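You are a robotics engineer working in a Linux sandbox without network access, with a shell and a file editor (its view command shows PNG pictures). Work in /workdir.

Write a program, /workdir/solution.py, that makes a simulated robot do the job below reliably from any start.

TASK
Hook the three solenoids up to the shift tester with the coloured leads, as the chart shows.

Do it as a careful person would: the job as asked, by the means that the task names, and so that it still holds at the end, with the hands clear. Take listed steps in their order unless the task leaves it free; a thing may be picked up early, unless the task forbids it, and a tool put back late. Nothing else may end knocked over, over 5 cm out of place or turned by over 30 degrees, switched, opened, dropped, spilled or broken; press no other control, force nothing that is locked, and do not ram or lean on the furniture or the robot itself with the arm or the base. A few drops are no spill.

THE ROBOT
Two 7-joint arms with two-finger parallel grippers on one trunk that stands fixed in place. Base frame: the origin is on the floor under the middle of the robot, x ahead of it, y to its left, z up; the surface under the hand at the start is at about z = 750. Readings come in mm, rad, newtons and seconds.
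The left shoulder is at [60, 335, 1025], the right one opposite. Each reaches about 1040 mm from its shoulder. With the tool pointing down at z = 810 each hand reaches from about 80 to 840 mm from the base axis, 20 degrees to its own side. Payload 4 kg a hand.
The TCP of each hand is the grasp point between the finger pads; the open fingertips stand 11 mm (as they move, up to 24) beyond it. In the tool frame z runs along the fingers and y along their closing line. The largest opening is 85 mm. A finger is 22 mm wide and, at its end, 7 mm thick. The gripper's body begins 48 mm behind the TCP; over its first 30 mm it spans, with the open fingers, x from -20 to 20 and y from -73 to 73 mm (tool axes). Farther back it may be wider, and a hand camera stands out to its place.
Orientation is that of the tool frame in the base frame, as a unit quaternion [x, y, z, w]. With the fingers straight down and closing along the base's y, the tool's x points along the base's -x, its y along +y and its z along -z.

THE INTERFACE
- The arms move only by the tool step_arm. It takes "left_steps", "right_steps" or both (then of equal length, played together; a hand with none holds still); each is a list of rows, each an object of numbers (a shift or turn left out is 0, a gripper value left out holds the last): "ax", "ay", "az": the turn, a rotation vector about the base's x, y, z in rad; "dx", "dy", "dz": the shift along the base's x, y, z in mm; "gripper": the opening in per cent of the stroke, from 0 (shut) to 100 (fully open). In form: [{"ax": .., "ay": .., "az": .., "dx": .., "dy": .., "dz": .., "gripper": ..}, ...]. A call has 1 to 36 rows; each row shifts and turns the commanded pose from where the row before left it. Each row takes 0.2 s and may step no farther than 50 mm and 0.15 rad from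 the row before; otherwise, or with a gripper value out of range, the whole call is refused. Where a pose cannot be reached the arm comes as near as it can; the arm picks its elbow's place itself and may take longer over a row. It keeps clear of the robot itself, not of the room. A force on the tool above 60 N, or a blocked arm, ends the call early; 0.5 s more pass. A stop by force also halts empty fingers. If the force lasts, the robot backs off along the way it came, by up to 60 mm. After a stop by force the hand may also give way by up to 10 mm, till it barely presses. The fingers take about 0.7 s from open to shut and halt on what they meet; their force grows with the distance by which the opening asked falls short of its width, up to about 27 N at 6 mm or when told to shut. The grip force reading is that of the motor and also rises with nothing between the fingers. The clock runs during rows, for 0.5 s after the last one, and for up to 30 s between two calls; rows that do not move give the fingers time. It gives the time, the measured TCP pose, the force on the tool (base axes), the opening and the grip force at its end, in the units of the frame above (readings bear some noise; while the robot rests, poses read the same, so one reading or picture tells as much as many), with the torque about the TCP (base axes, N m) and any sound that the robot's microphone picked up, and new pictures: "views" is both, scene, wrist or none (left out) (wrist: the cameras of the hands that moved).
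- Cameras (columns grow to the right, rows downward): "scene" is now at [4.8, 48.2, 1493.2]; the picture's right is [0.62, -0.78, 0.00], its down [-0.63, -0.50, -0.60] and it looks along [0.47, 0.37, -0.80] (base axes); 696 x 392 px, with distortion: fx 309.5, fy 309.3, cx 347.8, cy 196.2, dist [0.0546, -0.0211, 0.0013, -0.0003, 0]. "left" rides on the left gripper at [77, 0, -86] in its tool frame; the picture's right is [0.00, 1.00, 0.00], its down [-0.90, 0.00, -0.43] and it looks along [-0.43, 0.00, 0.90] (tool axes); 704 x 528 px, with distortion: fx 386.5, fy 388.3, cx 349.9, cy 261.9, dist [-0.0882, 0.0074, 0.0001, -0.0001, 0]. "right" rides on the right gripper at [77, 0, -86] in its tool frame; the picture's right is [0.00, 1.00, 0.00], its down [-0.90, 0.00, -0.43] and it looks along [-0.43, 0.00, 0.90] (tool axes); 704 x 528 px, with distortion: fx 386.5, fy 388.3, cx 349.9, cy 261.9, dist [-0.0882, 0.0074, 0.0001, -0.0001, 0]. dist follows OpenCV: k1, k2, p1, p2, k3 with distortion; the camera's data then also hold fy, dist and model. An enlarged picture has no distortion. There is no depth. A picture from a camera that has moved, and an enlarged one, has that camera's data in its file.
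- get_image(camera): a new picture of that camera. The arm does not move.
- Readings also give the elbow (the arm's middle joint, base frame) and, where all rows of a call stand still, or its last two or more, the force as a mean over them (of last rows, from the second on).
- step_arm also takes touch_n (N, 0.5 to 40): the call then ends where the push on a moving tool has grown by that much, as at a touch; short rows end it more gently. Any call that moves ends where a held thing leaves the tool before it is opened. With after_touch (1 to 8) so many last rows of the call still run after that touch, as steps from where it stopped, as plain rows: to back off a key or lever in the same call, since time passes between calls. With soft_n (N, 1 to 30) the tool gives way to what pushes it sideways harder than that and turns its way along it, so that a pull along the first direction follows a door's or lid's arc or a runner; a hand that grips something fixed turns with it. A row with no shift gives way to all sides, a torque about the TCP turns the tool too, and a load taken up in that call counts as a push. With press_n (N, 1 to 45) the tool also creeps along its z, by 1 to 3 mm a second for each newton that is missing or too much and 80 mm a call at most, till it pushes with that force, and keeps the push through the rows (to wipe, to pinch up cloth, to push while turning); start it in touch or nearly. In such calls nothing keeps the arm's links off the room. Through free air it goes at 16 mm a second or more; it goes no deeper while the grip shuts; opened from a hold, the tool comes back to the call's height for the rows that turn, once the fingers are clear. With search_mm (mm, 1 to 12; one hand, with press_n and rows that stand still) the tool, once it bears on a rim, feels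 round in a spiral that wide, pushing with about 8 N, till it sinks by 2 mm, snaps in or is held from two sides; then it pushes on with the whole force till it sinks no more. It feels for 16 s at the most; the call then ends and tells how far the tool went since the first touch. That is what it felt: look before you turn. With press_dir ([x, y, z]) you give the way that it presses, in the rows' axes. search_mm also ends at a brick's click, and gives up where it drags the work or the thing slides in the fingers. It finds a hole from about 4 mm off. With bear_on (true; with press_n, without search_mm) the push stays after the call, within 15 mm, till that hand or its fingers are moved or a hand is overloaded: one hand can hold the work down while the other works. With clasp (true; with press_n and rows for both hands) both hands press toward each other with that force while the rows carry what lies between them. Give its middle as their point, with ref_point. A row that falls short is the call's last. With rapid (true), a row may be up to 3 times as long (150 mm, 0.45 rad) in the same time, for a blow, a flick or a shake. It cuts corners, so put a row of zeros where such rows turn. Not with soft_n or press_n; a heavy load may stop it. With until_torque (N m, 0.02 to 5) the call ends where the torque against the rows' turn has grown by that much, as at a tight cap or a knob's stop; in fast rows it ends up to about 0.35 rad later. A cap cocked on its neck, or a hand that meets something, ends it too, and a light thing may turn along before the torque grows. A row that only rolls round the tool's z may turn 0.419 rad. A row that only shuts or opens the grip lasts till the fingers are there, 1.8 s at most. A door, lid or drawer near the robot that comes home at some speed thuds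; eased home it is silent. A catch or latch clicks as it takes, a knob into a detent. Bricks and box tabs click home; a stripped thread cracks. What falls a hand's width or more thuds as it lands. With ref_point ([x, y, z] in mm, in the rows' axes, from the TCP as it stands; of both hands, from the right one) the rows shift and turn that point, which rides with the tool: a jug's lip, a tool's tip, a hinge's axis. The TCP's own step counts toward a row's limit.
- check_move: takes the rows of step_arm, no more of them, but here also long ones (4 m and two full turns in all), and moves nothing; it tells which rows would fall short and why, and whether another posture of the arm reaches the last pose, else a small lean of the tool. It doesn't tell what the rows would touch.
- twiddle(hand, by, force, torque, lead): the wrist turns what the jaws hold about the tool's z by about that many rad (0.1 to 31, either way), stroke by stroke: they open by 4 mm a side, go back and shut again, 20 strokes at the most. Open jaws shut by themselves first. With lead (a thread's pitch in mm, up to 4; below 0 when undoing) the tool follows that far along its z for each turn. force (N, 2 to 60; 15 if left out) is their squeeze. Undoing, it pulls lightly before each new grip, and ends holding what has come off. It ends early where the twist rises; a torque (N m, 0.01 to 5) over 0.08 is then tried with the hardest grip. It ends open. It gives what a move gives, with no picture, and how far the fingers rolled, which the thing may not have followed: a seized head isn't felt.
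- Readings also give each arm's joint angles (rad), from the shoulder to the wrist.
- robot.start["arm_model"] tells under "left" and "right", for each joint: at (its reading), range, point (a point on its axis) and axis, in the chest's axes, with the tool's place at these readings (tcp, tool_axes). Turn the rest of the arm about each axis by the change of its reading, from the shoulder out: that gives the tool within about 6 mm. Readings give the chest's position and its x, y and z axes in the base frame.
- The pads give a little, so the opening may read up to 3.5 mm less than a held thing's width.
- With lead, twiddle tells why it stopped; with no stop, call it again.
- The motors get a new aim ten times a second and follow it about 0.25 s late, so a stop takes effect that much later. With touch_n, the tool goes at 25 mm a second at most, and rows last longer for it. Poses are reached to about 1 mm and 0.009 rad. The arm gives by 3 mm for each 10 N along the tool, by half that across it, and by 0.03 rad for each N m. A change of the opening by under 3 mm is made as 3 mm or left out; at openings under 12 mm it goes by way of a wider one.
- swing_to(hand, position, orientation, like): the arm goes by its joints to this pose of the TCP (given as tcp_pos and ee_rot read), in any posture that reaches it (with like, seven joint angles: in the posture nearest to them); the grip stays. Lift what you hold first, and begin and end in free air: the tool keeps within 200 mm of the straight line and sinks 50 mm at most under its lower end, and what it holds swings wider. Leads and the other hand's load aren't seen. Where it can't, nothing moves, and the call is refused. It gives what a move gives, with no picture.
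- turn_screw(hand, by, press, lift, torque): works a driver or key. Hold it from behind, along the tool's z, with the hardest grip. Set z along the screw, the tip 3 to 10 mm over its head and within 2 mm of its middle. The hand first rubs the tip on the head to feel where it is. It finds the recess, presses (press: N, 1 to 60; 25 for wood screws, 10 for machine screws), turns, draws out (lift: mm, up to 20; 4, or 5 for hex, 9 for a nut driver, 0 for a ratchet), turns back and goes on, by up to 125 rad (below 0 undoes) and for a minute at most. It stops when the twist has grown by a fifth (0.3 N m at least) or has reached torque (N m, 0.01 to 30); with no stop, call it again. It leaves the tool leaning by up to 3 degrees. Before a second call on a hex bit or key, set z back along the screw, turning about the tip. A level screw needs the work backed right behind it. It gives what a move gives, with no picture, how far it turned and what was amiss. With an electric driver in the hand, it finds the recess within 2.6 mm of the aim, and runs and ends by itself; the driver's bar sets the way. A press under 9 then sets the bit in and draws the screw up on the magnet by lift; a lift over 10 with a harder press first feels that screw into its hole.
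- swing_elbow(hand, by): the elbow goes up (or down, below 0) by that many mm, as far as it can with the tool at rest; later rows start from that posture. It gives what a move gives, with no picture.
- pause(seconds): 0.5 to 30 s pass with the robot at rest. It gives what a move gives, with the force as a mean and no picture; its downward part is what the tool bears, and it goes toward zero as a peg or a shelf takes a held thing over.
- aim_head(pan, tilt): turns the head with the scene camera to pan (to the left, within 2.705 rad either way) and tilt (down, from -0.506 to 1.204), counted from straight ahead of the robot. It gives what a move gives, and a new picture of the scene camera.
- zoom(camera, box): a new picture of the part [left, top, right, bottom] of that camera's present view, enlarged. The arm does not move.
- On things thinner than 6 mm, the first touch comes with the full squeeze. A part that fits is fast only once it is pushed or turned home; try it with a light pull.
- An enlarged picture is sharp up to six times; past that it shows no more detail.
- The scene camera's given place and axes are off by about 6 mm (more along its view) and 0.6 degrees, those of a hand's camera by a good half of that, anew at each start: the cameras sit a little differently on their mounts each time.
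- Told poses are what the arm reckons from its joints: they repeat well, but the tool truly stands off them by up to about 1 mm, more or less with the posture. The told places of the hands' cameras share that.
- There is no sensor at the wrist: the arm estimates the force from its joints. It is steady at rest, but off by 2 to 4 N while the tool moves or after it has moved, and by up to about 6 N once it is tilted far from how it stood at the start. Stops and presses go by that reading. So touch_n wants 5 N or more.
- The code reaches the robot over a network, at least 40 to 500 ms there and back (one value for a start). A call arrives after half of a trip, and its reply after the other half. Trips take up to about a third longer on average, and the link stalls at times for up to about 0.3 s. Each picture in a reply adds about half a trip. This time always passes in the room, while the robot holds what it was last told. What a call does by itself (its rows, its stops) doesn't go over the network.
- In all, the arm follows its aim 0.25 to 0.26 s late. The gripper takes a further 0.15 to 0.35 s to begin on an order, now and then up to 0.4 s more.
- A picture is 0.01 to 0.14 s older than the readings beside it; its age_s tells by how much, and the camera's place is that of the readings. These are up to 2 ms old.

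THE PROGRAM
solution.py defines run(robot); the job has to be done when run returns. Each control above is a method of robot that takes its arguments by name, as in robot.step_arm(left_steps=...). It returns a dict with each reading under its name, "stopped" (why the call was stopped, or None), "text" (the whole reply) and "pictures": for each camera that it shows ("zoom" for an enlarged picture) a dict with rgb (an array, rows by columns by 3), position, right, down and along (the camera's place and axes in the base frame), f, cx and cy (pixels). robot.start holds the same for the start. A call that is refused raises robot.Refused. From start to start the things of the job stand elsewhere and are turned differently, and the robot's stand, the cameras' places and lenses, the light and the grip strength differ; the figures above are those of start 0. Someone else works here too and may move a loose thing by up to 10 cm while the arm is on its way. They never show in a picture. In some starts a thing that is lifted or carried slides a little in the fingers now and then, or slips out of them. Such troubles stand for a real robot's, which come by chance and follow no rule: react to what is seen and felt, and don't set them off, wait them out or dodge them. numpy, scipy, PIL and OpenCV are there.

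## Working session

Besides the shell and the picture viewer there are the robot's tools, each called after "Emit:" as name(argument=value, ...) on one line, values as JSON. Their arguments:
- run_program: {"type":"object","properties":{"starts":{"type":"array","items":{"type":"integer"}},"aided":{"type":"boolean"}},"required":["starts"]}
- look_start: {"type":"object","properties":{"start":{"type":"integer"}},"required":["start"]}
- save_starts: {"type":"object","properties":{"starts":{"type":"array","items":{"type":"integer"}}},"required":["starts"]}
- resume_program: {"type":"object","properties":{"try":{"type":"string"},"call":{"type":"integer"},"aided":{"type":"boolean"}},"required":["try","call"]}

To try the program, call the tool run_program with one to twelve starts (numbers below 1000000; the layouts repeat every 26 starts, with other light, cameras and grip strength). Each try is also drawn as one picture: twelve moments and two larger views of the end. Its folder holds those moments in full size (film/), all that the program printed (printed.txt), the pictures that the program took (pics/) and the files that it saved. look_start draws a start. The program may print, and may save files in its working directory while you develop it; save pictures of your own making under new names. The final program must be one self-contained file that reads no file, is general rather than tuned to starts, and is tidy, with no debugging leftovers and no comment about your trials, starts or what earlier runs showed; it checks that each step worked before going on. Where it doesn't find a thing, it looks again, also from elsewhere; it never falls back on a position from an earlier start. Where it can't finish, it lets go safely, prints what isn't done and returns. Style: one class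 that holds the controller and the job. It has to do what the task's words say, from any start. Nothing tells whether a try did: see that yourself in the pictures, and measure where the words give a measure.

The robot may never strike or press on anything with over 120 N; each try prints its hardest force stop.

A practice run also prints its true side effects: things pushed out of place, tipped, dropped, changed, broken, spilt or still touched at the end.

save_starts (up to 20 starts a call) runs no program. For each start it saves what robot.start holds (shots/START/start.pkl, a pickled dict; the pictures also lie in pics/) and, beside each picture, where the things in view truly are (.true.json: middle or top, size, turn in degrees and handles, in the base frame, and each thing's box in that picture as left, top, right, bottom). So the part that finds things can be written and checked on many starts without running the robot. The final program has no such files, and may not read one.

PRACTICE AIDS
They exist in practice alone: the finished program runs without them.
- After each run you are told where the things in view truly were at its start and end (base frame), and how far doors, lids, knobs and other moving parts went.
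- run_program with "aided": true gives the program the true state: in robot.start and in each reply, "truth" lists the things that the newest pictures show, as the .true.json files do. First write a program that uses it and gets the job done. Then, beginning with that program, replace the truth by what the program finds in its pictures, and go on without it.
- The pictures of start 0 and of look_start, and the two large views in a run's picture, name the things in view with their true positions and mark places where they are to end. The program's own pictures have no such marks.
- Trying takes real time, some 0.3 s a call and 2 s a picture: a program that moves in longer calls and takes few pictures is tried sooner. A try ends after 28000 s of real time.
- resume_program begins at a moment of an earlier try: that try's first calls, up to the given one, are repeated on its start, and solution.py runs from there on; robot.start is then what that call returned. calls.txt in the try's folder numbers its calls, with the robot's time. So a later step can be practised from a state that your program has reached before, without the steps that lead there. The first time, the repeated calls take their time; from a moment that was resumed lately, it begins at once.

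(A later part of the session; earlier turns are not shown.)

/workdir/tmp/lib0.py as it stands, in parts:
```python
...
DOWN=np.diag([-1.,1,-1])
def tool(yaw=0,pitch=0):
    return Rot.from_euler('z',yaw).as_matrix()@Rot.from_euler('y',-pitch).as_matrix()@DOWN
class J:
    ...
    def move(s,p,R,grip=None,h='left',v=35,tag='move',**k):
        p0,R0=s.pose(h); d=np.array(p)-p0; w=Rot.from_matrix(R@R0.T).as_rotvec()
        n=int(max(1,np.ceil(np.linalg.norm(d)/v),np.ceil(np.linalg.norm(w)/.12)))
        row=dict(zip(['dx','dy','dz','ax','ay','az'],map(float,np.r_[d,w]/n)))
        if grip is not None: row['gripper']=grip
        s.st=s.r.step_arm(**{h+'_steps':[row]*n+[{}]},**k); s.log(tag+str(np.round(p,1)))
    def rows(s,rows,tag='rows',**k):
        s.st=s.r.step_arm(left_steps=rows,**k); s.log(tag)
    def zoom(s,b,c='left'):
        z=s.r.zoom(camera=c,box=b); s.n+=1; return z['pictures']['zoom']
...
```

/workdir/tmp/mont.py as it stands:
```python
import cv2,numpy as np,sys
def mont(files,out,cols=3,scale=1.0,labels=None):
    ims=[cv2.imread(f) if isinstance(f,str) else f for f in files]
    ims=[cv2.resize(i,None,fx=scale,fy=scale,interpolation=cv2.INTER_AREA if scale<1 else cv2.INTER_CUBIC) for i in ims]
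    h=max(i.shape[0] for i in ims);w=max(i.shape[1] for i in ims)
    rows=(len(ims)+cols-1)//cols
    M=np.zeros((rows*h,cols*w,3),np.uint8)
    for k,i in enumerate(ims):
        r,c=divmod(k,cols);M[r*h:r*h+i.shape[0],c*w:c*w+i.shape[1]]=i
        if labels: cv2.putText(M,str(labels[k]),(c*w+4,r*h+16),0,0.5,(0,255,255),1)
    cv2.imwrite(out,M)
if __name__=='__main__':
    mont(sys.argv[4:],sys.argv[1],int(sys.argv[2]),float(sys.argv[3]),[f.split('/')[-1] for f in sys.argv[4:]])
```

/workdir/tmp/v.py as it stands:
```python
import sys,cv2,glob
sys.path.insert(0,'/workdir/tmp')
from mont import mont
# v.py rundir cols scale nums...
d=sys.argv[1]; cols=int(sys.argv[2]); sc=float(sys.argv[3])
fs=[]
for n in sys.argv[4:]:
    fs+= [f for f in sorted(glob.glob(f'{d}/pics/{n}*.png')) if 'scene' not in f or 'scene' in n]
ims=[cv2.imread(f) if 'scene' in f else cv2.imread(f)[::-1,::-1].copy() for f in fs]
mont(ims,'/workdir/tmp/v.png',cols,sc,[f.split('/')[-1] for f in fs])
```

Emit:
resume_program(try="runs/006_start0", call=36, aided=true)

```text
start 0: the program ran to its end; ended at 119 s after 39 calls; force stops 0; side effects: none; picture: runs/007_start0/film.png
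truly, at the start (base frame, mm): red test lead middle [593.0, 517.0, 753.0]; red round-pin plug middle [538.0, 720.0, 757.0], turned 12.0 degrees; red flat connector middle [649.0, 316.0, 757.0], turned -168.0 degrees; yellow test lead middle [598.0, 385.0, 754.0]; yellow round-pin plug middle [629.0, 593.0, 757.0], turned -10.0 degrees; yellow flat connector middle [574.0, 176.0, 757.0], turned 173.0 degrees; blue test lead middle [552.0, 383.0, 753.0]; blue round-pin plug middle [593.0, 586.0, 758.0], turned -18.0 degrees; blue flat connector middle [534.0, 175.0, 757.0], turned 176.0 degrees; scored rotor middle [570.0, -30.0, 787.0], turned -90.0 degrees; flange nut middle [550.0, -160.0, 801.0], turned -90.0 degrees; pump cover middle [550.0, -210.0, 799.0], turned -90.0 degrees; new rotor middle [550.0, -210.0, 796.0], turned -90.0 degrees
truly, at the end (base frame, mm): red test lead middle [593.0, 517.0, 753.0]; red round-pin plug middle [538.0, 720.0, 757.0], turned 12.0 degrees; red flat connector middle [649.0, 316.0, 758.0], turned -169.0 degrees; yellow test lead middle [598.0, 385.0, 754.0]; yellow round-pin plug middle [629.0, 593.0, 757.0], turned -11.0 degrees; yellow flat connector middle [574.0, 176.0, 757.0], turned 173.0 degrees; blue test lead middle [534.0, 442.0, 766.0]; blue round-pin plug middle [645.0, 500.0, 799.0], turned -90.0 degrees; blue flat connector middle [635.0, 359.0, 764.0], turned -84.0 degrees; hook-up chart middle [888.0, 420.0, 908.0], turned -91.0 degrees; pump cover middle [550.0, -210.0, 799.0], turned -90.0 degrees; new rotor middle [550.0, -210.0, 796.0], turned -90.0 degrees; flange nut middle [550.0, -160.0, 801.0], turned -90.0 degrees; scrap tray middle [570.0, -410.0, 766.0], turned -90.0 degrees; scored rotor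 middle [570.0, -30.0, 787.0], turned -90.0 degrees
.33 -0.74 -0.56] None []
19 rows t 97.2 p [644.6, 360.3, 816.8] F [-10.4, 0.4, -0.5] w 19.9 26.8 q [-0.46  0.87 -0.7   1.57 -2.33 -0.74 -0.56] None []
20 rows t 98.3 p [644.5, 360.3, 816.8] F [-7.7, 0.0, -1.4] w 19.9 26.8 q [-0.46  0.87 -0.7   1.58 -2.33 -0.73 -0.57] None []
21 rows t 99.6 p [644.4, 360.3, 816.7] F [-3.2, 0.4, -3.1] w 19.9 26.9 q [-0.46  0.87 -0.69  1.58 -2.32 -0.72 -0.57] None []
22 rows t 100.8 p [644.3, 360.2, 816.9] F [-1.4, -1.9, -10.4] w 19.9 27.0 q [-0.46  0.87 -0.69  1.59 -2.32 -0.72 -0.58] None []
23 rows t 102.0 p [644.2, 360.2, 816.8] F [2.8, -1.6, -11.9] w 19.9 26.4 q [-0.46  0.86 -0.69  1.59 -2.32 -0.71 -0.58] None []
24 rows t 103.2 p [644.1, 360.3, 816.8] F [5.5, -1.7, -12.8] w 19.9 26.9 q [-0.46  0.86 -0.69  1.6  -2.32 -0.7  -0.58] None []
25 rows t 104.4 p [644.0, 360.3, 816.7] F [9.6, -1.4, -14.2] w 19.9 27.2 q [-0.46  0.86 -0.69  1.6  -2.31 -0.69 -0.59] None []
26 rows t 105.6 p [643.8, 360.3, 816.7] F [13.2, -1.0, -15.5] w 19.9 26.8 q [-0.46  0.85 -0.69  1.61 -2.31 -0.68 -0.59] None []
27 rows t 106.8 p [635.0, 361.2, 823.6] F [-1.7, -1.1, -1.2] w 19.9 26.5 q [-0.47  0.83 -0.69  1.63 -2.31 -0.69 -0.59] None ['heard: pop']
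28 rows t 108.0 p [633.2, 360.8, 820.7] F [0.8, -1.4, 0.1] w 19.9 26.9 q [-0.47  0.83 -0.69  1.64 -2.31 -0.68 -0.6 ] None []
29 rows t 109.2 p [630.8, 360.6, 820.5] F [0.8, -0.6, 0.2] w 19.9 26.9 q [-0.47  0.83 -0.69  1.65 -2.31 -0.68 -0.6 ] None []
30 rows t 110.4 p [628.4, 360.4, 820.1] F [0.5, -0.8, 0.3] w 19.9 27.2 q [-0.47  0.83 -0.69  1.66 -2.31 -0.67 -0.61] None []
{'name': 'blue flat connector', 'centre': [630.0, 360.0, 801.0], 'size': [20.0, 15.0, 47.0], 'yaw': -90.0, 'tilt': 90, 'foot_top_z': [793.0, 808.0]}
33 rows t 113.3 p [637.6, 360.5, 817.6] F [-23.9, 0.0, 5.0] w 19.9 26.5 q [-0.46  0.86 -0.7   1.59 -2.33 -0.74 -0.57] None []
35 rows t 114.8 p [637.7, 360.5, 817.4] F [-23.5, -0.1, 5.0] w 19.9 26.5 q [-0.46  0.86 -0.7   1.59 -2.33 -0.74 -0.57] None []
36 rows t 116.8 p [638.0, 360.3, 817.3] F [1.0, -0.9, 0.4] w 30.1 0.0 q [-0.46  0.86 -0.7   1.59 -2.33 -0.74 -0.57] None []
37 rows t 118.3 p [629.5, 360.3, 921.1] F [0.6, 0.1, -0.7] w 30.1 0.0 q [-0.55  0.71 -0.83  1.54 -2.46 -0.9  -0.47] None []
{'name': 'blue round-pin plug', 'centre': [645.0, 500.0, 799.0], 'size': [15.0, 15.0, 48.0], 'yaw': -90.0, 'tilt': 88, 'foot_top_z': [790.0, 807.0]}
{'name': 'blue flat connector', 'centre': [635.0, 359.0, 764.0], 'size': [20.0, 15.0, 47.0], 'yaw': -84.0, 'tilt': 96, 'foot_top_z': [753.0, 775.0]}
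```

```bash
cd /workdir; cut -c1-250 runs/007_start0/printed.txt | head -19 | sed 's/q \[[^]]*\]//';  python3 tmp/v.py runs/007_start0 3 0.7 $(ls runs/007_start0/pics | grep -E 'left.png|zoom.png' | cut -c1-3 | tail -14)
```

```text
1 rows t 76.5 p [632.1, 360.5, 819.6] F [-8.4, -0.7, 2.2] w 19.9 27.2  None []
2 rows t 77.8 p [633.3, 360.3, 819.3] F [-9.8, -0.4, 2.6] w 19.9 27.0  None []
3 rows t 79.0 p [634.1, 360.2, 819.5] F [-13.0, 0.0, 3.9] w 19.9 26.1  None []
4 rows t 80.2 p [634.6, 360.2, 819.6] F [-15.6, -0.6, 4.8] w 19.9 26.8  None []
5 rows t 81.4 p [638.4, 360.3, 819.6] F [-11.9, -0.7, 3.6] w 19.9 26.5  None ['heard: snap']
6 rows t 82.6 p [638.5, 360.3, 819.6] F [-16.0, -0.9, 5.4] w 19.9 26.2  None []
7 rows t 83.8 p [638.5, 360.2, 819.6] F [-18.7, -0.8, 6.2] w 19.9 27.3  None []
8 rows t 85.0 p [638.9, 360.3, 818.9] F [-23.0, -0.4, 6.3] w 19.9 26.8  None []
9 rows t 86.2 p [639.3, 360.3, 818.6] F [-24.8, -0.8, 5.8] w 19.9 26.9  None []
10 rows t 87.4 p [639.8, 360.1, 818.5] F [-27.1, -0.9, 6.9] w 19.9 26.9  None []
11 rows t 88.6 p [641.3, 360.2, 817.9] F [-27.6, -0.7, 7.0] w 19.9 26.8  None []
12 rows t 89.8 p [644.1, 360.2, 817.4] F [-26.7, 0.1, 5.1] w 19.9 27.0  None []
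13 rows t 91.0 p [644.9, 360.3, 817.1] F [-29.2, 0.2, 6.1] w 19.9 27.0  None []
15 rows t 92.3 p [644.8, 360.3, 817.1] F [-25.4, 0.6, 4.7] w 19.9 27.0  None []
16 rows t 93.5 p [644.8, 360.3, 817.0] F [-22.3, 0.3, 3.9] w 19.9 26.6  None []
17 rows t 94.8 p [644.7, 360.3, 816.9] F [-16.7, -0.4, 1.6] w 19.9 26.7  None []
18 rows t 96.0 p [644.7, 360.3, 816.9] F [-14.3, -0.2, 1.1] w 19.9 27.3  None []
19 rows t 97.2 p [644.6, 360.3, 816.8] F [-10.4, 0.4, -0.5] w 19.9 26.8  None []
20 rows t 98.3 p [644.5, 360.3, 816.8] F [-7.7, 0.0, -1.4] w 19.9 26.8  None []
```

View /workdir/tmp/v.png

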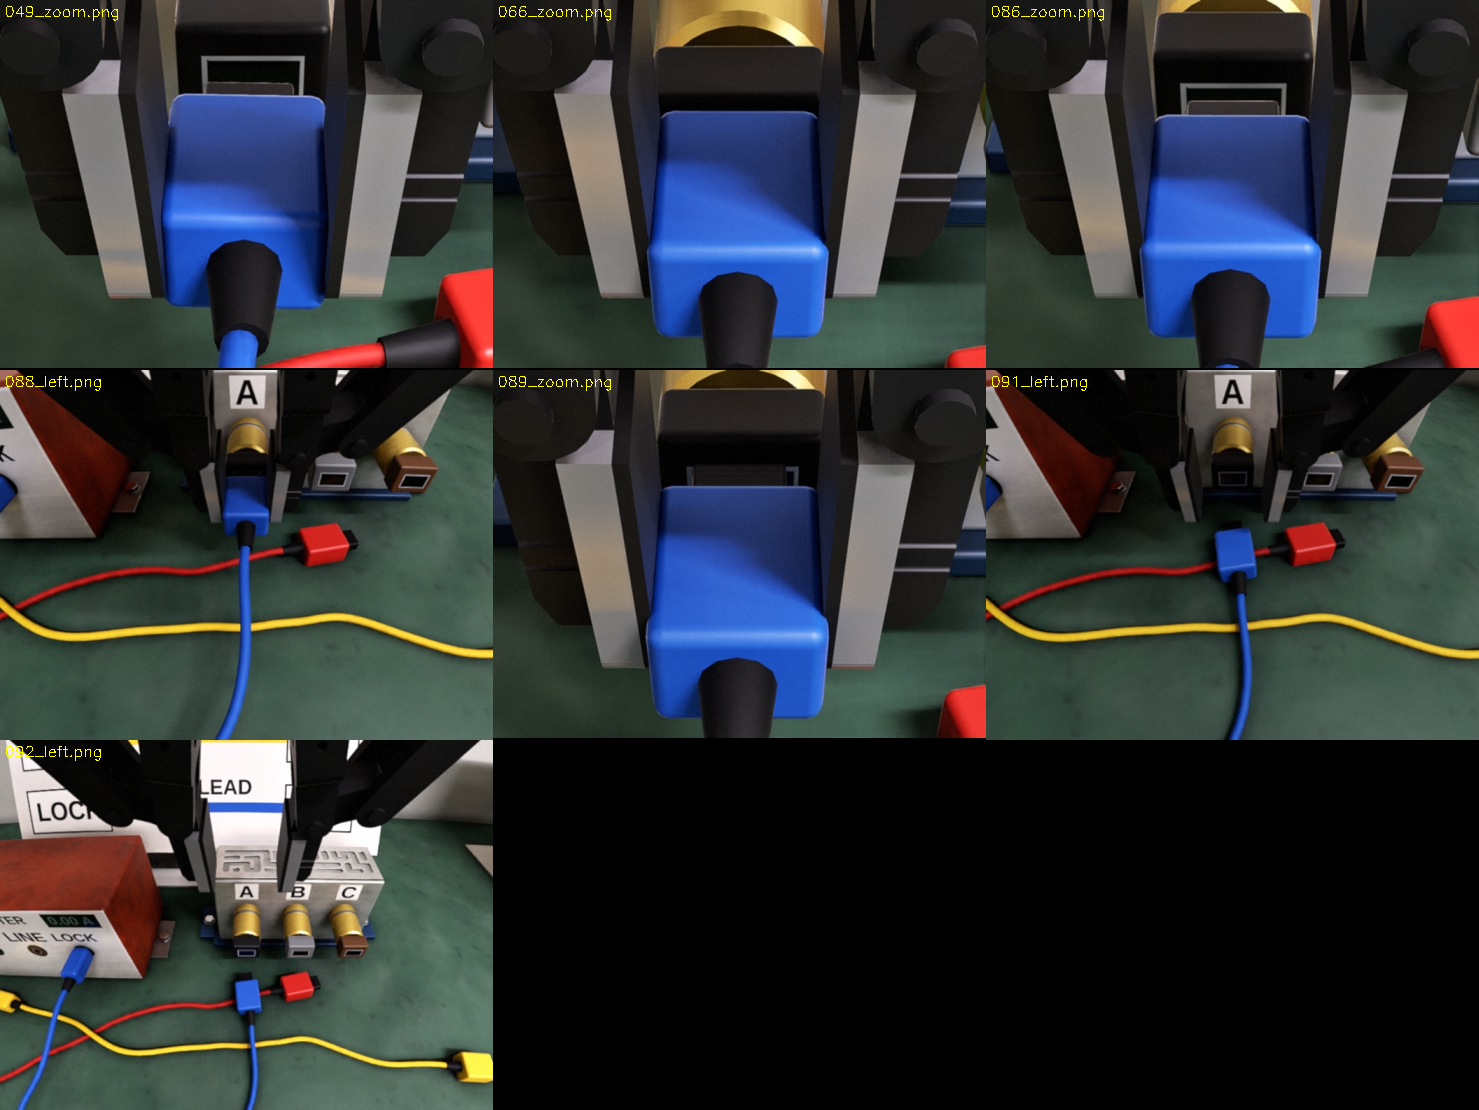

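```bash
cd /workdir; cat tmp/lib0.py > solution.py; cat >> solution.py <<'E'
def run(robot):
    j=J(robot); P=0.26; R2=tool(0,P)
    j.log=lambda t:None
    for dy,dz in [(0,0),(0,1),(0,1.5),(0,2),(0,2.5),(0,3),(0,-1),(0,-1.5),(0,-2),(0,-2.5),(0,-3),(1,0),(1.5,0),(2,0),(2.5,0),(3,0),(-1,0),(-1.5,0),(-2,0),(-2.5,0),(-3,0)]:
        j.rows([{'dy':dy,'dz':dz,'dx':1},{'dx':1},{'dx':1},{'dx':1},{},{}]); a=j.st['left_tcp_pos']
        j.rows([{'dx':1}]*9+[{},{}])
        print(dy,dz,a,j.st['left_tcp_pos'],j.st['left_force'],'snap' in j.st['text'])
        j.rows([{'dx':-13/4}]*4+[{'dy':-dy,'dz':-dz}])
    j.zoom([264,284,440,416])
E
```

```text
(no output)
```

Emit:
resume_program(try="runs/006_start0", call=36)

```text
start 0: the program ran to its end; ended at 205 s after 64 calls; force stops 0; side effects: hook blue lead b is still touched; picture: runs/008_start0/film.png
truly, at the start (base frame, mm): red test lead middle [593.0, 517.0, 753.0]; red round-pin plug middle [538.0, 720.0, 757.0], turned 12.0 degrees; red flat connector middle [649.0, 316.0, 757.0], turned -168.0 degrees; yellow test lead middle [598.0, 385.0, 754.0]; yellow round-pin plug middle [629.0, 593.0, 757.0], turned -10.0 degrees; yellow flat connector middle [574.0, 176.0, 757.0], turned 173.0 degrees; blue test lead middle [552.0, 383.0, 753.0]; blue round-pin plug middle [593.0, 586.0, 758.0], turned -18.0 degrees; blue flat connector middle [534.0, 175.0, 757.0], turned 176.0 degrees; scored rotor middle [570.0, -30.0, 787.0], turned -90.0 degrees; flange nut middle [550.0, -160.0, 801.0], turned -90.0 degrees; pump cover middle [550.0, -210.0, 799.0], turned -90.0 degrees; new rotor middle [550.0, -210.0, 796.0], turned -90.0 degrees
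truly, at the end (base frame, mm): red test lead middle [593.0, 517.0, 753.0]; red round-pin plug middle [538.0, 720.0, 757.0], turned 12.0 degrees; red flat connector middle [649.0, 316.0, 757.0], turned -168.0 degrees; yellow test lead middle [598.0, 385.0, 754.0]; yellow round-pin plug middle [629.0, 593.0, 757.0], turned -11.0 degrees; yellow flat connector middle [574.0, 176.0, 757.0], turned 173.0 degrees; blue test lead middle [533.0, 443.0, 775.0]; blue round-pin plug middle [645.0, 500.0, 798.0], turned -90.0 degrees; blue flat connector middle [633.0, 360.0, 800.0], turned -90.0 degrees; hook-up chart middle [888.0, 420.0, 908.0], turned -91.0 degrees; pump cover middle [550.0, -210.0, 799.0], turned -90.0 degrees; new rotor middle [550.0, -210.0, 796.0], turned -90.0 degrees; flange nut middle [550.0, -160.0, 801.0], turned -90.0 degrees; scored rotor middle [570.0, -30.0, 787.0], turned -90.0 degrees; scrap tray middle [570.0, -410.0, 766.0], turned -90.0 degrees
0 0 [625.7, 360.3, 820.1] [631.7, 360.3, 819.4] [-5.8, -1.0, 1.7] False
0 1 [626.0, 360.4, 821.2] [629.3, 360.4, 821.2] [-9.5, -0.6, 2.9] False
0 1.5 [625.9, 360.3, 821.7] [629.4, 360.1, 821.9] [-11.7, -1.4, 4.7] False
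0 2 [625.9, 359.9, 822.6] [629.4, 360.3, 822.6] [-13.1, -1.7, 4.6] False
0 2.5 [626.5, 360.4, 822.8] [629.3, 360.6, 823.2] [-12.5, -0.5, 4.6] False
0 3 [626.5, 360.7, 823.3] [629.3, 360.6, 823.8] [-13.3, -0.6, 3.9] False
0 -1 [626.7, 360.4, 819.1] [632.1, 360.2, 819.3] [-8.5, -0.2, 3.9] False
0 -1.5 [627.2, 360.5, 819.1] [631.8, 360.5, 819.2] [-8.1, -0.1, 2.6] False
0 -2 [627.0, 360.5, 818.4] [632.8, 360.5, 819.0] [-7.8, -0.7, 5.4] False
0 -2.5 [627.9, 360.4, 817.4] [633.0, 360.6, 818.8] [-9.4, -0.1, 5.1] False
0 -3 [627.7, 360.0, 817.1] [632.9, 360.5, 818.4] [-8.8, -0.9, 5.7] False
1 0 [627.2, 361.3, 820.4] [629.7, 361.4, 820.7] [-16.7, -1.1, 5.1] False
1.5 0 [628.2, 361.6, 820.2] [629.6, 362.3, 820.6] [-15.4, -1.3, 4.6] False
2 0 [627.6, 362.2, 820.1] [629.7, 362.1, 819.9] [-14.7, -0.6, 5.7] False
2.5 0 [628.2, 362.7, 820.7] [629.6, 363.2, 820.0] [-15.6, 0.0, 6.2] False
3 0 [628.5, 363.4, 820.2] [629.7, 363.4, 820.4] [-14.5, -0.7, 5.8] False
-1 0 [628.9, 359.2, 819.8] [629.6, 359.5, 820.2] [-15.2, 0.2, 6.1] False
-1.5 0 [629.0, 358.7, 820.2] [629.6, 359.1, 820.4] [-16.7, -0.4, 7.1] False
-2 0 [629.2, 358.6, 819.8] [629.6, 358.5, 820.1] [-17.8, -0.5, 5.5] False
-2.5 0 [629.2, 358.0, 819.9] [629.6, 358.0, 820.0] [-18.2, -0.4, 7.2] False
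-3 0 [629.3, 357.7, 820.7] [629.7, 357.6, 819.9] [-18.9, -0.6, 7.5] False
```

Emit:
resume_program(try="runs/005_start0", call=20)

```text
start 0: the program ran to its end; ended at 180 s after 64 calls; force stops 0; side effects: hook blue lead a is still touched; picture: runs/009_start0/film.png
truly, at the start (base frame, mm): red test lead middle [593.0, 517.0, 753.0]; red round-pin plug middle [538.0, 720.0, 757.0], turned 12.0 degrees; red flat connector middle [649.0, 316.0, 757.0], turned -168.0 degrees; yellow test lead middle [598.0, 385.0, 754.0]; yellow round-pin plug middle [629.0, 593.0, 757.0], turned -10.0 degrees; yellow flat connector middle [574.0, 176.0, 757.0], turned 173.0 degrees; blue test lead middle [552.0, 383.0, 753.0]; blue round-pin plug middle [593.0, 586.0, 758.0], turned -18.0 degrees; blue flat connector middle [534.0, 175.0, 757.0], turned 176.0 degrees; scored rotor middle [570.0, -30.0, 787.0], turned -90.0 degrees; flange nut middle [550.0, -160.0, 801.0], turned -90.0 degrees; pump cover middle [550.0, -210.0, 799.0], turned -90.0 degrees; new rotor middle [550.0, -210.0, 796.0], turned -90.0 degrees
truly, at the end (base frame, mm): red test lead middle [593.0, 517.0, 753.0]; red round-pin plug middle [538.0, 720.0, 757.0], turned 12.0 degrees; red flat connector middle [649.0, 316.0, 757.0], turned -168.0 degrees; yellow test lead middle [598.0, 385.0, 754.0]; yellow round-pin plug middle [629.0, 593.0, 757.0], turned -11.0 degrees; yellow flat connector middle [574.0, 176.0, 757.0], turned 173.0 degrees; blue test lead middle [534.0, 377.0, 760.0]; blue round-pin plug middle [634.0, 499.0, 802.0], turned -90.0 degrees; blue flat connector middle [534.0, 177.0, 757.0], turned -175.0 degrees; hook-up chart middle [888.0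, 420.0, 908.0], turned -91.0 degrees; pump cover middle [550.0, -210.0, 799.0], turned -90.0 degrees; new rotor middle [550.0, -210.0, 796.0], turned -90.0 degrees; flange nut middle [550.0, -160.0, 801.0], turned -90.0 degrees; scrap tray middle [570.0, -410.0, 766.0], turned -90.0 degrees
0 0 [629.5, 500.3, 818.4] [633.9, 500.3, 818.3] [-11.9, 0.1, 1.6] False
0 1 [628.9, 499.6, 820.0] [629.3, 499.7, 820.2] [-21.5, -1.8, 6.2] False
0 1.5 [629.3, 499.4, 820.3] [629.7, 499.4, 820.0] [-21.8, -3.3, 6.7] False
0 2 [629.3, 499.8, 821.5] [629.7, 499.9, 821.3] [-20.5, -2.0, 7.1] False
0 2.5 [629.3, 499.6, 822.1] [629.6, 499.6, 822.2] [-21.0, -1.4, 7.3] False
0 3 [629.5, 499.7, 822.0] [629.9, 499.8, 822.3] [-22.5, -2.9, 7.1] False
0 -1 [630.5, 500.6, 817.1] [634.6, 500.8, 817.4] [-12.2, -1.3, 4.1] False
0 -1.5 [630.3, 500.5, 817.3] [634.7, 500.7, 817.3] [-12.8, -0.5, 5.7] False
0 -2 [630.7, 500.7, 817.1] [634.5, 500.5, 817.4] [-12.7, -0.8, 6.1] False
0 -2.5 [630.9, 500.5, 817.2] [634.7, 500.7, 817.3] [-13.4, -0.4, 6.2] False
0 -3 [631.2, 500.7, 816.6] [635.0, 500.9, 817.3] [-14.1, -0.8, 8.1] False
1 0 [629.4, 500.6, 819.4] [630.7, 501.0, 818.4] [-20.3, -1.3, 5.1] False
1.5 0 [630.2, 500.9, 819.3] [631.1, 500.9, 818.3] [-21.5, -2.4, 6.9] False
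2 0 [630.7, 501.9, 819.1] [631.0, 501.9, 818.4] [-22.5, -2.2, 6.9] False
2.5 0 [630.8, 502.2, 818.8] [631.3, 502.5, 818.3] [-21.5, -2.3, 7.3] False
3 0 [630.9, 502.7, 819.2] [631.8, 503.0, 817.9] [-22.8, -2.3, 6.6] False
-1 0 [631.4, 498.8, 819.1] [632.4, 499.1, 818.3] [-21.2, -2.4, 5.8] False
-1.5 0 [631.9, 498.0, 818.8] [632.8, 498.3, 818.6] [-19.6, -1.6, 5.7] False
-2 0 [632.5, 497.4, 819.0] [632.9, 497.6, 818.7] [-20.2, -1.6, 5.8] False
-2.5 0 [632.5, 496.6, 818.6] [632.9, 496.9, 818.5] [-20.3, -0.7, 6.1] False
-3 0 [632.3, 496.7, 818.8] [632.7, 497.1, 818.3] [-19.7, -1.4, 6.6] False
```

```bash
cd /workdir; cat tmp/lib0.py > solution.py; cat >> solution.py <<'E'
def run(robot):
    j=J(robot); P=0.26
    j.log=lambda t:None
    j.move([330,-380,1080],DOWN,h='right')
    j.st=robot.swing_to(hand='left',position=[450,420,1080],orientation=list(Rot.from_matrix(tool(0,.52)).as_quat()),like=[-1.,.6,-1.,1.8,-2.3,-1.1,-.4])
    print(j.st['time'],j.st['left_joint angles'],j.st['left_elbow'])
    v=robot.get_image(camera='left')['pictures']['left']
    for y in (200,400,600):
        j.move([430,y,1080],tool(0,.17),views='wrist')
    print(j.st['left_joint angles'],j.st['left_elbow'])
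    s=robot.aim_head(pan=0.35,tilt=0.62)
    robot.zoom(camera='scene',box=[232,130,464,261])
E
```

```text
(no output)
```

Emit:
run_program(starts=[0,1,3,4,6,8,10,12,17,20,22,24])

```text
start 0: the program ran to its end; ended at 27 s after 8 calls; force stops 0; side effects: none; picture: runs/010_start0/film.png
truly, at the start (base frame, mm): red test lead middle [593.0, 517.0, 753.0]; red round-pin plug middle [538.0, 720.0, 757.0], turned 12.0 degrees; red flat connector middle [649.0, 316.0, 757.0], turned -168.0 degrees; yellow test lead middle [598.0, 385.0, 754.0]; yellow round-pin plug middle [629.0, 593.0, 757.0], turned -10.0 degrees; yellow flat connector middle [574.0, 176.0, 757.0], turned 173.0 degrees; blue test lead middle [552.0, 383.0, 753.0]; blue round-pin plug middle [593.0, 586.0, 758.0], turned -18.0 degrees; blue flat connector middle [534.0, 175.0, 757.0], turned 176.0 degrees; scored rotor middle [570.0, -30.0, 787.0], turned -90.0 degrees; flange nut middle [550.0, -160.0, 801.0], turned -90.0 degrees; pump cover middle [550.0, -210.0, 799.0], turned -90.0 degrees; new rotor middle [550.0, -210.0, 796.0], turned -90.0 degrees
truly, at the end (base frame, mm): red test lead middle [593.0, 517.0, 753.0]; red round-pin plug middle [538.0, 720.0, 757.0], turned 12.0 degrees; red flat connector middle [649.0, 316.0, 757.0], turned -168.0 degrees; yellow test lead middle [598.0, 385.0, 754.0]; yellow round-pin plug middle [629.0, 593.0, 757.0], turned -10.0 degrees; yellow flat connector middle [574.0, 176.0, 757.0], turned 173.0 degrees; blue test lead middle [552.0, 383.0, 753.0]; blue round-pin plug middle [593.0, 586.0, 758.0], turned -18.0 degrees; blue flat connector middle [534.0, 175.0, 757.0], turned 176.0 degrees; pump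 cover middle [550.0, -210.0, 799.0], turned -90.0 degrees; scrap tray middle [570.0, -410.0, 766.0], turned -90.0 degrees; new rotor middle [550.0, -210.0, 796.0], turned -90.0 degrees; flange nut middle [550.0, -160.0, 801.0], turned -90.0 degrees
18.1 [-2.164, 0.244, -2.005, 1.965, -2.972, -0.77, 0.112] [-6.1, 401.9, 1434.1]
[-1.511, 0.639, -1.48, 1.447, -2.519, -1.443, 0.084] [62.9, 575.9, 1366.1]

start 1: the program ran to its end; ended at 27 s after 8 calls; force stops 0; side effects: none; picture: runs/010_start1/film.png
truly, at the start (base frame, mm): red test lead middle [626.0, 474.0, 753.0]; red round-pin plug middle [650.0, 683.0, 757.0], turned -7.0 degrees; red flat connector middle [602.0, 265.0, 757.0], turned 173.0 degrees; yellow test lead middle [477.0, 425.0, 753.0]; yellow round-pin plug middle [461.0, 635.0, 757.0], turned 5.0 degrees; yellow flat connector middle [494.0, 215.0, 757.0], turned -175.0 degrees; blue test lead middle [581.0, 440.0, 753.0]; blue round-pin plug middle [607.0, 650.0, 757.0], turned -7.0 degrees; blue flat connector middle [555.0, 232.0, 757.0], turned 173.0 degrees; scored rotor middle [570.0, -30.0, 787.0], turned -90.0 degrees; flange nut middle [550.0, -160.0, 801.0], turned -90.0 degrees; pump cover middle [550.0, -210.0, 799.0], turned -90.0 degrees; new rotor middle [550.0, -210.0, 796.0], turned -90.0 degrees
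truly, at the end (base frame, mm): red test lead middle [626.0, 474.0, 753.0]; red round-pin plug middle [650.0, 683.0, 757.0], turned -7.0 degrees; red flat connector middle [602.0, 265.0, 757.0], turned 173.0 degrees; yellow test lead middle [477.0, 425.0, 753.0]; yellow round-pin plug middle [461.0, 635.0, 757.0], turned 5.0 degrees; yellow flat connector middle [494.0, 215.0, 757.0], turned -175.0 degrees; blue test lead middle [581.0, 440.0, 753.0]; blue round-pin plug middle [607.0, 650.0, 757.0], turned -7.0 degrees; blue flat connector middle [555.0, 232.0, 757.0], turned 173.0 degrees; pump cover middle [550.0, -210.0, 799.0], turned -90.0 degrees; scrap tray middle [570.0, -410.0, 766.0], turned -90.0 degrees; new rotor middle [550.0, -210.0, 796.0], turned -90.0 degrees; flange nut middle [550.0, -160.0, 801.0], turned -90.0 degrees
15.6 [-2.175, 0.241, -2.012, 1.965, -2.979, -0.77, 0.126] [-6.3, 400.2, 1435.1]
[-1.51, 0.648, -1.489, 1.442, -2.51, -1.452, 0.084] [64.2, 579.2, 1364.0]

start 3: the program ran to its end; ended at 27 s after 8 calls; force stops 0; side effects: none; picture: runs/010_start3/film.png
truly, at the start (base frame, mm): red test lead middle [552.0, 424.0, 753.0]; red round-pin plug middle [601.0, 629.0, 757.0], turned -13.0 degrees; red flat connector middle [491.0, 223.0, 758.0], turned 161.0 degrees; yellow test lead middle [514.0, 290.0, 753.0]; yellow round-pin plug middle [540.0, 494.0, 757.0], turned -17.0 degrees; yellow flat connector middle [513.0, 82.0, 757.0], turned 175.0 degrees; blue test lead middle [630.0, 387.0, 753.0]; blue round-pin plug middle [689.0, 590.0, 757.0], turned -16.0 degrees; blue flat connector middle [571.0, 185.0, 757.0], turned 164.0 degrees; scored rotor middle [620.0, -130.0, 787.0], turned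 -90.0 degrees
truly, at the end (base frame, mm): red test lead middle [552.0, 424.0, 753.0]; red round-pin plug middle [601.0, 629.0, 757.0], turned -13.0 degrees; red flat connector middle [491.0, 223.0, 758.0], turned 161.0 degrees; yellow test lead middle [514.0, 290.0, 753.0]; yellow round-pin plug middle [540.0, 494.0, 757.0], turned -17.0 degrees; yellow flat connector middle [513.0, 82.0, 757.0], turned 175.0 degrees; blue test lead middle [630.0, 387.0, 753.0]; blue round-pin plug middle [689.0, 590.0, 757.0], turned -16.0 degrees; blue flat connector middle [571.0, 185.0, 757.0], turned 164.0 degrees; pump cover middle [600.0, -310.0, 799.0], turned -90.0 degrees; new rotor middle [600.0, -310.0, 796.0], turned -90.0 degrees; flange nut middle [600.0, -260.0, 801.0], turned -90.0 degrees
14.9 [-2.162, 0.241, -2.005, 1.963, -2.967, -0.773, 0.112] [-4.9, 401.0, 1435.1]
[-1.506, 0.654, -1.492, 1.435, -2.505, -1.464, 0.084] [65.1, 581.9, 1362.0]

start 4: the program ran to its end; ended at 23 s after 8 calls; force stops 0; side effects: none; picture: runs/010_start4/film.png
truly, at the start (base frame, mm): red test lead middle [556.0, 404.0, 753.0]; red round-pin plug middle [544.0, 610.0, 757.0], turned -4.0 degrees; red flat connector middle [557.0, 200.0, 757.0], turned 167.0 degrees; yellow test lead middle [556.0, 459.0, 754.0]; yellow round-pin plug middle [595.0, 665.0, 757.0], turned -10.0 degrees; yellow flat connector middle [510.0, 255.0, 757.0], turned 164.0 degrees; blue test lead middle [616.0, 244.0, 753.0]; blue round-pin plug middle [606.0, 455.0, 757.0], turned 3.0 degrees; blue flat connector middle [625.0, 34.0, 757.0], turned -177.0 degrees; scored rotor middle [570.0, -130.0, 787.0], turned -90.0 degrees; flange nut middle [550.0, -260.0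, 801.0], turned -90.0 degrees
truly, at the end (base frame, mm): red test lead middle [556.0, 404.0, 753.0]; red round-pin plug middle [544.0, 610.0, 757.0], turned -4.0 degrees; red flat connector middle [557.0, 200.0, 757.0], turned 167.0 degrees; yellow test lead middle [556.0, 459.0, 754.0]; yellow round-pin plug middle [595.0, 665.0, 757.0], turned -10.0 degrees; yellow flat connector middle [510.0, 255.0, 757.0], turned 164.0 degrees; blue test lead middle [616.0, 244.0, 753.0]; blue round-pin plug middle [606.0, 455.0, 757.0], turned 3.0 degrees; blue flat connector middle [625.0, 34.0, 757.0], turned -177.0 degrees; pump cover middle [550.0, -310.0, 799.0], turned -90.0 degrees; new rotor middle [550.0, -310.0, 796.0], turned -90.0 degrees; flange nut middle [550.0, -260.0, 801.0], turned -90.0 degrees; scrap tray middle [570.0, -510.0, 766.0], turned -90.0 degrees
14.8 [-1.192, 1.105, -2.351, 1.972, -1.895, -1.735, -1.019] [183.0, 683.0, 1218.1]
[-1.433, 0.96, -1.911, 1.44, -2.138, -1.759, -0.216] [93.1, 669.9, 1270.9]

start 6: the program ran to its end; ended at 24 s after 8 calls; force stops 0; side effects: none; picture: runs/010_start6/film.png
truly, at the start (base frame, mm): red test lead middle [601.0, 256.0, 754.0]; red round-pin plug middle [634.0, 459.0, 757.0], turned -16.0 degrees; red flat connector middle [592.0, 48.0, 757.0], turned 174.0 degrees; yellow test lead middle [609.0, 343.0, 753.0]; yellow round-pin plug middle [581.0, 551.0, 757.0], turned 7.0 degrees; yellow flat connector middle [635.0, 135.0, 757.0], turned -174.0 degrees; blue test lead middle [529.0, 297.0, 753.0]; blue round-pin plug middle [522.0, 508.0, 757.0], turned 2.0 degrees; blue flat connector middle [536.0, 87.0, 757.0], turned -178.0 degrees; scrap tray middle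 [570.0, -510.0, 766.0], turned -90.0 degrees; pump cover middle [550.0, -310.0, 799.0], turned -90.0 degrees; new rotor middle [550.0, -310.0, 796.0], turned -90.0 degrees; flange nut middle [550.0, -260.0, 801.0], turned -90.0 degrees; leaflet middle [809.0, -310.0, 883.0], turned -90.0 degrees; scored rotor middle [570.0, -130.0, 787.0], turned -90.0 degrees
truly, at the end (base frame, mm): red test lead middle [601.0, 256.0, 754.0]; red round-pin plug middle [634.0, 459.0, 757.0], turned -16.0 degrees; red flat connector middle [592.0, 48.0, 757.0], turned 174.0 degrees; yellow test lead middle [609.0, 343.0, 753.0]; yellow round-pin plug middle [581.0, 551.0, 757.0], turned 7.0 degrees; yellow flat connector middle [635.0, 135.0, 757.0], turned -174.0 degrees; blue test lead middle [529.0, 297.0, 753.0]; blue round-pin plug middle [522.0, 508.0, 757.0], turned 2.0 degrees; blue flat connector middle [536.0, 87.0, 757.0], turned -178.0 degrees; pump cover middle [550.0, -310.0, 799.0], turned -90.0 degrees; new rotor middle [550.0, -310.0, 796.0], turned -90.0 degrees; flange nut middle [550.0, -260.0, 801.0], turned -90.0 degrees; scrap tray middle [570.0, -510.0, 766.0], turned -90.0 degrees
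15.0 [-2.154, 0.244, -2.0, 1.963, -2.965, -0.773, 0.108] [-5.1, 402.0, 1434.2]
[-1.501, 0.656, -1.492, 1.436, -2.499, -1.466, 0.075] [65.9, 581.9, 1362.0]

start 8: the program ran to its end; ended at 22 s after 8 calls; force stops 0; side effects: none; picture: runs/010_start8/film.png
truly, at the start (base frame, mm): red test lead middle [655.0, 427.0, 753.0]; red round-pin plug middle [627.0, 634.0, 757.0], turned 7.0 degrees; red flat connector middle [683.0, 220.0, 757.0], turned -178.0 degrees; yellow test lead middle [487.0, 413.0, 753.0]; yellow round-pin plug middle [517.0, 621.0, 757.0], turned -8.0 degrees; yellow flat connector middle [457.0, 205.0, 757.0], turned 172.0 degrees; blue test lead middle [692.0, 452.0, 754.0]; blue round-pin plug middle [732.0, 658.0, 757.0], turned -2.0 degrees; blue flat connector middle [610.0, 261.0, 757.0], turned 151.0 degrees; scored rotor middle [620.0, -130.0, 787.0], turned -90.0 degrees; flange nut middle [600.0, -260.0, 801.0], turned -90.0 degrees
truly, at the end (base frame, mm): red test lead middle [655.0, 427.0, 753.0]; red round-pin plug middle [627.0, 634.0, 757.0], turned 7.0 degrees; red flat connector middle [683.0, 220.0, 757.0], turned -178.0 degrees; yellow test lead middle [487.0, 413.0, 753.0]; yellow round-pin plug middle [517.0, 621.0, 757.0], turned -8.0 degrees; yellow flat connector middle [457.0, 205.0, 757.0], turned 172.0 degrees; blue test lead middle [692.0, 452.0, 754.0]; blue round-pin plug middle [732.0, 658.0, 757.0], turned -2.0 degrees; blue flat connector middle [610.0, 261.0, 757.0], turned 151.0 degrees; pump cover middle [600.0, -310.0, 799.0], turned -90.0 degrees; new rotor middle [600.0, -310.0, 796.0], turned -90.0 degrees; flange nut middle [600.0, -260.0, 801.0], turned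 -90.0 degrees
12.4 [-2.176, 0.239, -2.014, 1.967, -2.974, -0.764, 0.119] [-6.0, 399.0, 1434.9]
[-1.51, 0.635, -1.47, 1.442, -2.529, -1.445, 0.094] [63.8, 575.1, 1366.8]

start 10: the program ran to its end; ended at 25 s after 8 calls; force stops 0; side effects: none; picture: runs/010_start10/film.png
truly, at the start (base frame, mm): red test lead middle [581.0, 423.0, 754.0]; red round-pin plug middle [527.0, 617.0, 757.0], turned 5.0 degrees; red flat connector middle [596.0, 232.0, 758.0], turned 160.0 degrees; yellow test lead middle [577.0, 410.0, 754.0]; yellow round-pin plug middle [629.0, 615.0, 757.0], turned -14.0 degrees; yellow flat connector middle [532.0, 204.0, 757.0], turned 170.0 degrees; blue test lead middle [604.0, 339.0, 755.0]; blue round-pin plug middle [559.0, 539.0, 758.0], turned 3.0 degrees; blue flat connector middle [662.0, 141.0, 757.0], turned -169.0 degrees; scored rotor middle [620.0, -130.0, 787.0], turned -90.0 degrees
truly, at the end (base frame, mm): red test lead middle [581.0, 423.0, 754.0]; red round-pin plug middle [527.0, 617.0, 757.0], turned 5.0 degrees; red flat connector middle [596.0, 232.0, 758.0], turned 160.0 degrees; yellow test lead middle [577.0, 410.0, 754.0]; yellow round-pin plug middle [629.0, 615.0, 757.0], turned -14.0 degrees; yellow flat connector middle [532.0, 204.0, 757.0], turned 170.0 degrees; blue test lead middle [604.0, 339.0, 755.0]; blue round-pin plug middle [559.0, 539.0, 758.0], turned 3.0 degrees; blue flat connector middle [662.0, 141.0, 757.0], turned -169.0 degrees; pump cover middle [600.0, -310.0, 799.0], turned -90.0 degrees; new rotor middle [600.0, -310.0, 796.0], turned -90.0 degrees; flange nut middle [600.0, -260.0, 801.0], turned -90.0 degrees
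15.3 [-2.162, 0.243, -2.007, 1.963, -2.965, -0.773, 0.108] [-4.9, 401.0, 1435.1]
[-1.506, 0.649, -1.487, 1.438, -2.508, -1.457, 0.087] [64.9, 578.8, 1363.9]

start 12: the program ran to its end; ended at 23 s after 8 calls; force stops 0; side effects: none; picture: runs/010_start12/film.png
truly, at the start (base frame, mm): red test lead middle [647.0, 405.0, 753.0]; red round-pin plug middle [643.0, 615.0, 757.0], turned 1.0 degrees; red flat connector middle [652.0, 194.0, 757.0], turned -178.0 degrees; yellow test lead middle [495.0, 295.0, 753.0]; yellow round-pin plug middle [491.0, 506.0, 757.0], turned 1.0 degrees; yellow flat connector middle [499.0, 85.0, 757.0], turned -179.0 degrees; blue test lead middle [542.0, 279.0, 753.0]; blue round-pin plug middle [533.0, 489.0, 757.0], turned 3.0 degrees; blue flat connector middle [551.0, 69.0, 757.0], turned -177.0 degrees; pump cover middle [550.0, -310.0, 799.0], turned -90.0 degrees; new rotor middle [550.0, -310.0, 796.0], turned -90.0 degrees; scrap tray middle [570.0, -510.0, 766.0], turned -90.0 degrees; flange nut middle [550.0, -260.0, 801.0], turned -90.0 degrees; leaflet middle [809.0, -310.0, 883.0], turned -90.0 degrees; scored rotor middle [570.0, -130.0, 787.0], turned -90.0 degrees
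truly, at the end (base frame, mm): red test lead middle [647.0, 405.0, 753.0]; red round-pin plug middle [643.0, 615.0, 757.0], turned 1.0 degrees; red flat connector middle [652.0, 194.0, 757.0], turned -178.0 degrees; yellow test lead middle [495.0, 295.0, 753.0]; yellow round-pin plug middle [491.0, 506.0, 757.0], turned 1.0 degrees; yellow flat connector middle [499.0, 85.0, 757.0], turned -179.0 degrees; blue test lead middle [542.0, 279.0, 753.0]; blue round-pin plug middle [533.0, 489.0, 757.0], turned 3.0 degrees; blue flat connector middle [551.0, 69.0, 757.0], turned -177.0 degrees; pump cover middle [550.0, -310.0, 799.0], turned -90.0 degrees; new rotor middle [550.0, -310.0, 796.0], turned -90.0 degrees; flange nut middle [550.0, -260.0, 801.0], turned -90.0 degrees; scrap tray middle [570.0, -510.0, 766.0], turned -90.0 degrees
12.7 [-1.183, 1.115, -2.36, 1.977, -1.887, -1.749, -1.023] [187.0, 684.2, 1214.0]
[-1.443, 0.944, -1.89, 1.443, -2.157, -1.738, -0.206] [88.9, 665.9, 1276.0]

start 17: the program ran to its end; ended at 26 s after 8 calls; force stops 0; side effects: none; picture: runs/010_start17/film.png
truly, at the start (base frame, mm): red test lead middle [709.0, 256.0, 753.0]; red round-pin plug middle [675.0, 464.0, 757.0], turned 9.0 degrees; red flat connector middle [743.0, 48.0, 757.0], turned -171.0 degrees; yellow test lead middle [483.0, 384.0, 753.0]; yellow round-pin plug middle [442.0, 591.0, 757.0], turned 11.0 degrees; yellow flat connector middle [525.0, 178.0, 757.0], turned -169.0 degrees; blue test lead middle [640.0, 351.0, 753.0]; blue round-pin plug middle [593.0, 556.0, 757.0], turned 13.0 degrees; blue flat connector middle [687.0, 146.0, 757.0], turned -167.0 degrees; scored rotor middle [620.0, -130.0, 787.0],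 turned -90.0 degrees; flange nut middle [600.0, -260.0, 801.0], turned -90.0 degrees
truly, at the end (base frame, mm): red test lead middle [709.0, 256.0, 753.0]; red round-pin plug middle [675.0, 464.0, 757.0], turned 9.0 degrees; red flat connector middle [743.0, 48.0, 757.0], turned -171.0 degrees; yellow test lead middle [483.0, 384.0, 753.0]; yellow round-pin plug middle [442.0, 591.0, 757.0], turned 11.0 degrees; yellow flat connector middle [525.0, 178.0, 757.0], turned -169.0 degrees; blue test lead middle [640.0, 351.0, 753.0]; blue round-pin plug middle [593.0, 556.0, 757.0], turned 13.0 degrees; blue flat connector middle [687.0, 146.0, 757.0], turned -167.0 degrees; pump cover middle [600.0, -310.0, 799.0], turned -90.0 degrees; new rotor middle [600.0, -310.0, 796.0], turned -90.0 degrees; flange nut middle [600.0, -260.0, 801.0], turned -90.0 degrees
15.3 [-2.157, 0.246, -2.002, 1.963, -2.964, -0.77, 0.112] [-6.1, 403.1, 1434.0]
[-1.506, 0.637, -1.468, 1.442, -2.525, -1.445, 0.093] [65.0, 575.9, 1367.0]

start 20: the program ran to its end; ended at 23 s after 8 calls; force stops 0; side effects: none; picture: runs/010_start20/film.png
truly, at the start (base frame, mm): red test lead middle [674.0, 270.0, 754.0]; red round-pin plug middle [638.0, 478.0, 757.0], turned 13.0 degrees; red flat connector middle [701.0, 62.0, 757.0], turned -172.0 degrees; yellow test lead middle [555.0, 225.0, 753.0]; yellow round-pin plug middle [533.0, 435.0, 757.0], turned 6.0 degrees; yellow flat connector middle [577.0, 16.0, 757.0], turned -174.0 degrees; blue test lead middle [635.0, 370.0, 754.0]; blue round-pin plug middle [584.0, 573.0, 757.0], turned 15.0 degrees; blue flat connector middle [677.0, 165.0, 757.0], turned -172.0 degrees; scored rotor middle [620.0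, -130.0, 787.0], turned -90.0 degrees; flange nut middle [600.0, -260.0, 801.0], turned -90.0 degrees
truly, at the end (base frame, mm): red test lead middle [674.0, 270.0, 754.0]; red round-pin plug middle [638.0, 478.0, 757.0], turned 13.0 degrees; red flat connector middle [701.0, 62.0, 757.0], turned -172.0 degrees; yellow test lead middle [555.0, 225.0, 753.0]; yellow round-pin plug middle [533.0, 435.0, 757.0], turned 6.0 degrees; yellow flat connector middle [577.0, 16.0, 757.0], turned -174.0 degrees; blue test lead middle [635.0, 370.0, 754.0]; blue round-pin plug middle [584.0, 573.0, 757.0], turned 15.0 degrees; blue flat connector middle [677.0, 165.0, 757.0], turned -172.0 degrees; pump cover middle [600.0, -310.0, 799.0], turned -90.0 degrees; new rotor middle [600.0, -310.0, 796.0], turned -90.0 degrees; flange nut middle [600.0, -260.0, 801.0], turned -90.0 degrees
13.2 [-2.159, 0.243, -2.004, 1.963, -2.967, -0.775, 0.106] [-5.0, 401.0, 1435.2]
[-1.503, 0.663, -1.508, 1.435, -2.491, -1.473, 0.065] [65.9, 584.0, 1360.1]

start 22: the program ran to its end; ended at 27 s after 8 calls; force stops 0; side effects: none; picture: runs/010_start22/film.png
truly, at the start (base frame, mm): red test lead middle [674.0, 319.0, 753.0]; red round-pin plug middle [678.0, 530.0, 757.0], turned -1.0 degrees; red flat connector middle [670.0, 109.0, 757.0], turned 179.0 degrees; yellow test lead middle [496.0, 376.0, 753.0]; yellow round-pin plug middle [496.0, 587.0, 757.0], turned 0.0 degrees; yellow flat connector middle [495.0, 165.0, 757.0], turned 180.0 degrees; blue test lead middle [646.0, 436.0, 753.0]; blue round-pin plug middle [694.0, 641.0, 757.0], turned -13.0 degrees; blue flat connector middle [598.0, 231.0, 757.0], turned 167.0 degrees; scored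 rotor middle [620.0, -80.0, 787.0], turned -90.0 degrees; flange nut middle [600.0, -210.0, 801.0], turned -90.0 degrees
truly, at the end (base frame, mm): red test lead middle [674.0, 319.0, 753.0]; red round-pin plug middle [678.0, 530.0, 757.0], turned -1.0 degrees; red flat connector middle [670.0, 109.0, 757.0], turned 179.0 degrees; yellow test lead middle [496.0, 376.0, 753.0]; yellow round-pin plug middle [496.0, 587.0, 757.0], turned 0.0 degrees; yellow flat connector middle [495.0, 165.0, 757.0], turned 180.0 degrees; blue test lead middle [646.0, 436.0, 753.0]; blue round-pin plug middle [694.0, 641.0, 757.0], turned -13.0 degrees; blue flat connector middle [598.0, 231.0, 757.0], turned 167.0 degrees; pump cover middle [600.0, -260.0, 799.0], turned -90.0 degrees; new rotor middle [600.0, -260.0, 796.0], turned -90.0 degrees; flange nut middle [600.0, -210.0, 801.0], turned -90.0 degrees; scrap tray middle [620.0, -460.0, 766.0], turned -90.0 degrees
14.5 [-2.175, 0.241, -2.016, 1.965, -2.972, -0.77, 0.117] [-6.0, 400.0, 1435.0]
[-1.511, 0.644, -1.487, 1.447, -2.512, -1.449, 0.086] [63.0, 578.0, 1364.9]

start 24: the program ran to its end; ended at 23 s after 8 calls; force stops 0; side effects: none; picture: runs/010_start24/film.png
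truly, at the start (base frame, mm): red test lead middle [678.0, 282.0, 753.0]; red round-pin plug middle [628.0, 485.0, 757.0], turned 19.0 degrees; red flat connector middle [718.0, 77.0, 757.0], turned -169.0 degrees; yellow test lead middle [561.0, 441.0, 753.0]; yellow round-pin plug middle [621.0, 643.0, 757.0], turned -17.0 degrees; yellow flat connector middle [500.0, 239.0, 757.0], turned 163.0 degrees; blue test lead middle [625.0, 363.0, 754.0]; blue round-pin plug middle [558.0, 561.0, 757.0], turned 18.0 degrees; blue flat connector middle [687.0, 165.0, 757.0], turned -166.0 degrees; scored rotor middle [620.0, -130.0, 787.0], turned -90.0 degrees; flange nut middle [600.0, -260.0, 801.0], turned -90.0 degrees
truly, at the end (base frame, mm): red test lead middle [678.0, 282.0, 753.0]; red round-pin plug middle [628.0, 485.0, 757.0], turned 19.0 degrees; red flat connector middle [718.0, 77.0, 757.0], turned -169.0 degrees; yellow test lead middle [561.0, 441.0, 753.0]; yellow round-pin plug middle [621.0, 643.0, 757.0], turned -17.0 degrees; yellow flat connector middle [500.0, 239.0, 757.0], turned 163.0 degrees; blue test lead middle [625.0, 363.0, 754.0]; blue round-pin plug middle [558.0, 561.0, 757.0], turned 18.0 degrees; blue flat connector middle [687.0, 165.0, 757.0], turned -166.0 degrees; pump cover middle [600.0, -310.0, 799.0], turned -90.0 degrees; new rotor middle [600.0, -310.0, 796.0], turned -90.0 degrees; flange nut middle [600.0, -260.0, 801.0], turned -90.0 degrees
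14.0 [-1.182, 1.105, -2.347, 1.967, -1.894, -1.744, -1.014] [186.9, 682.0, 1217.8]
[-1.442, 0.935, -1.885, 1.445, -2.157, -1.733, -0.201] [89.2, 663.9, 1278.9]
```

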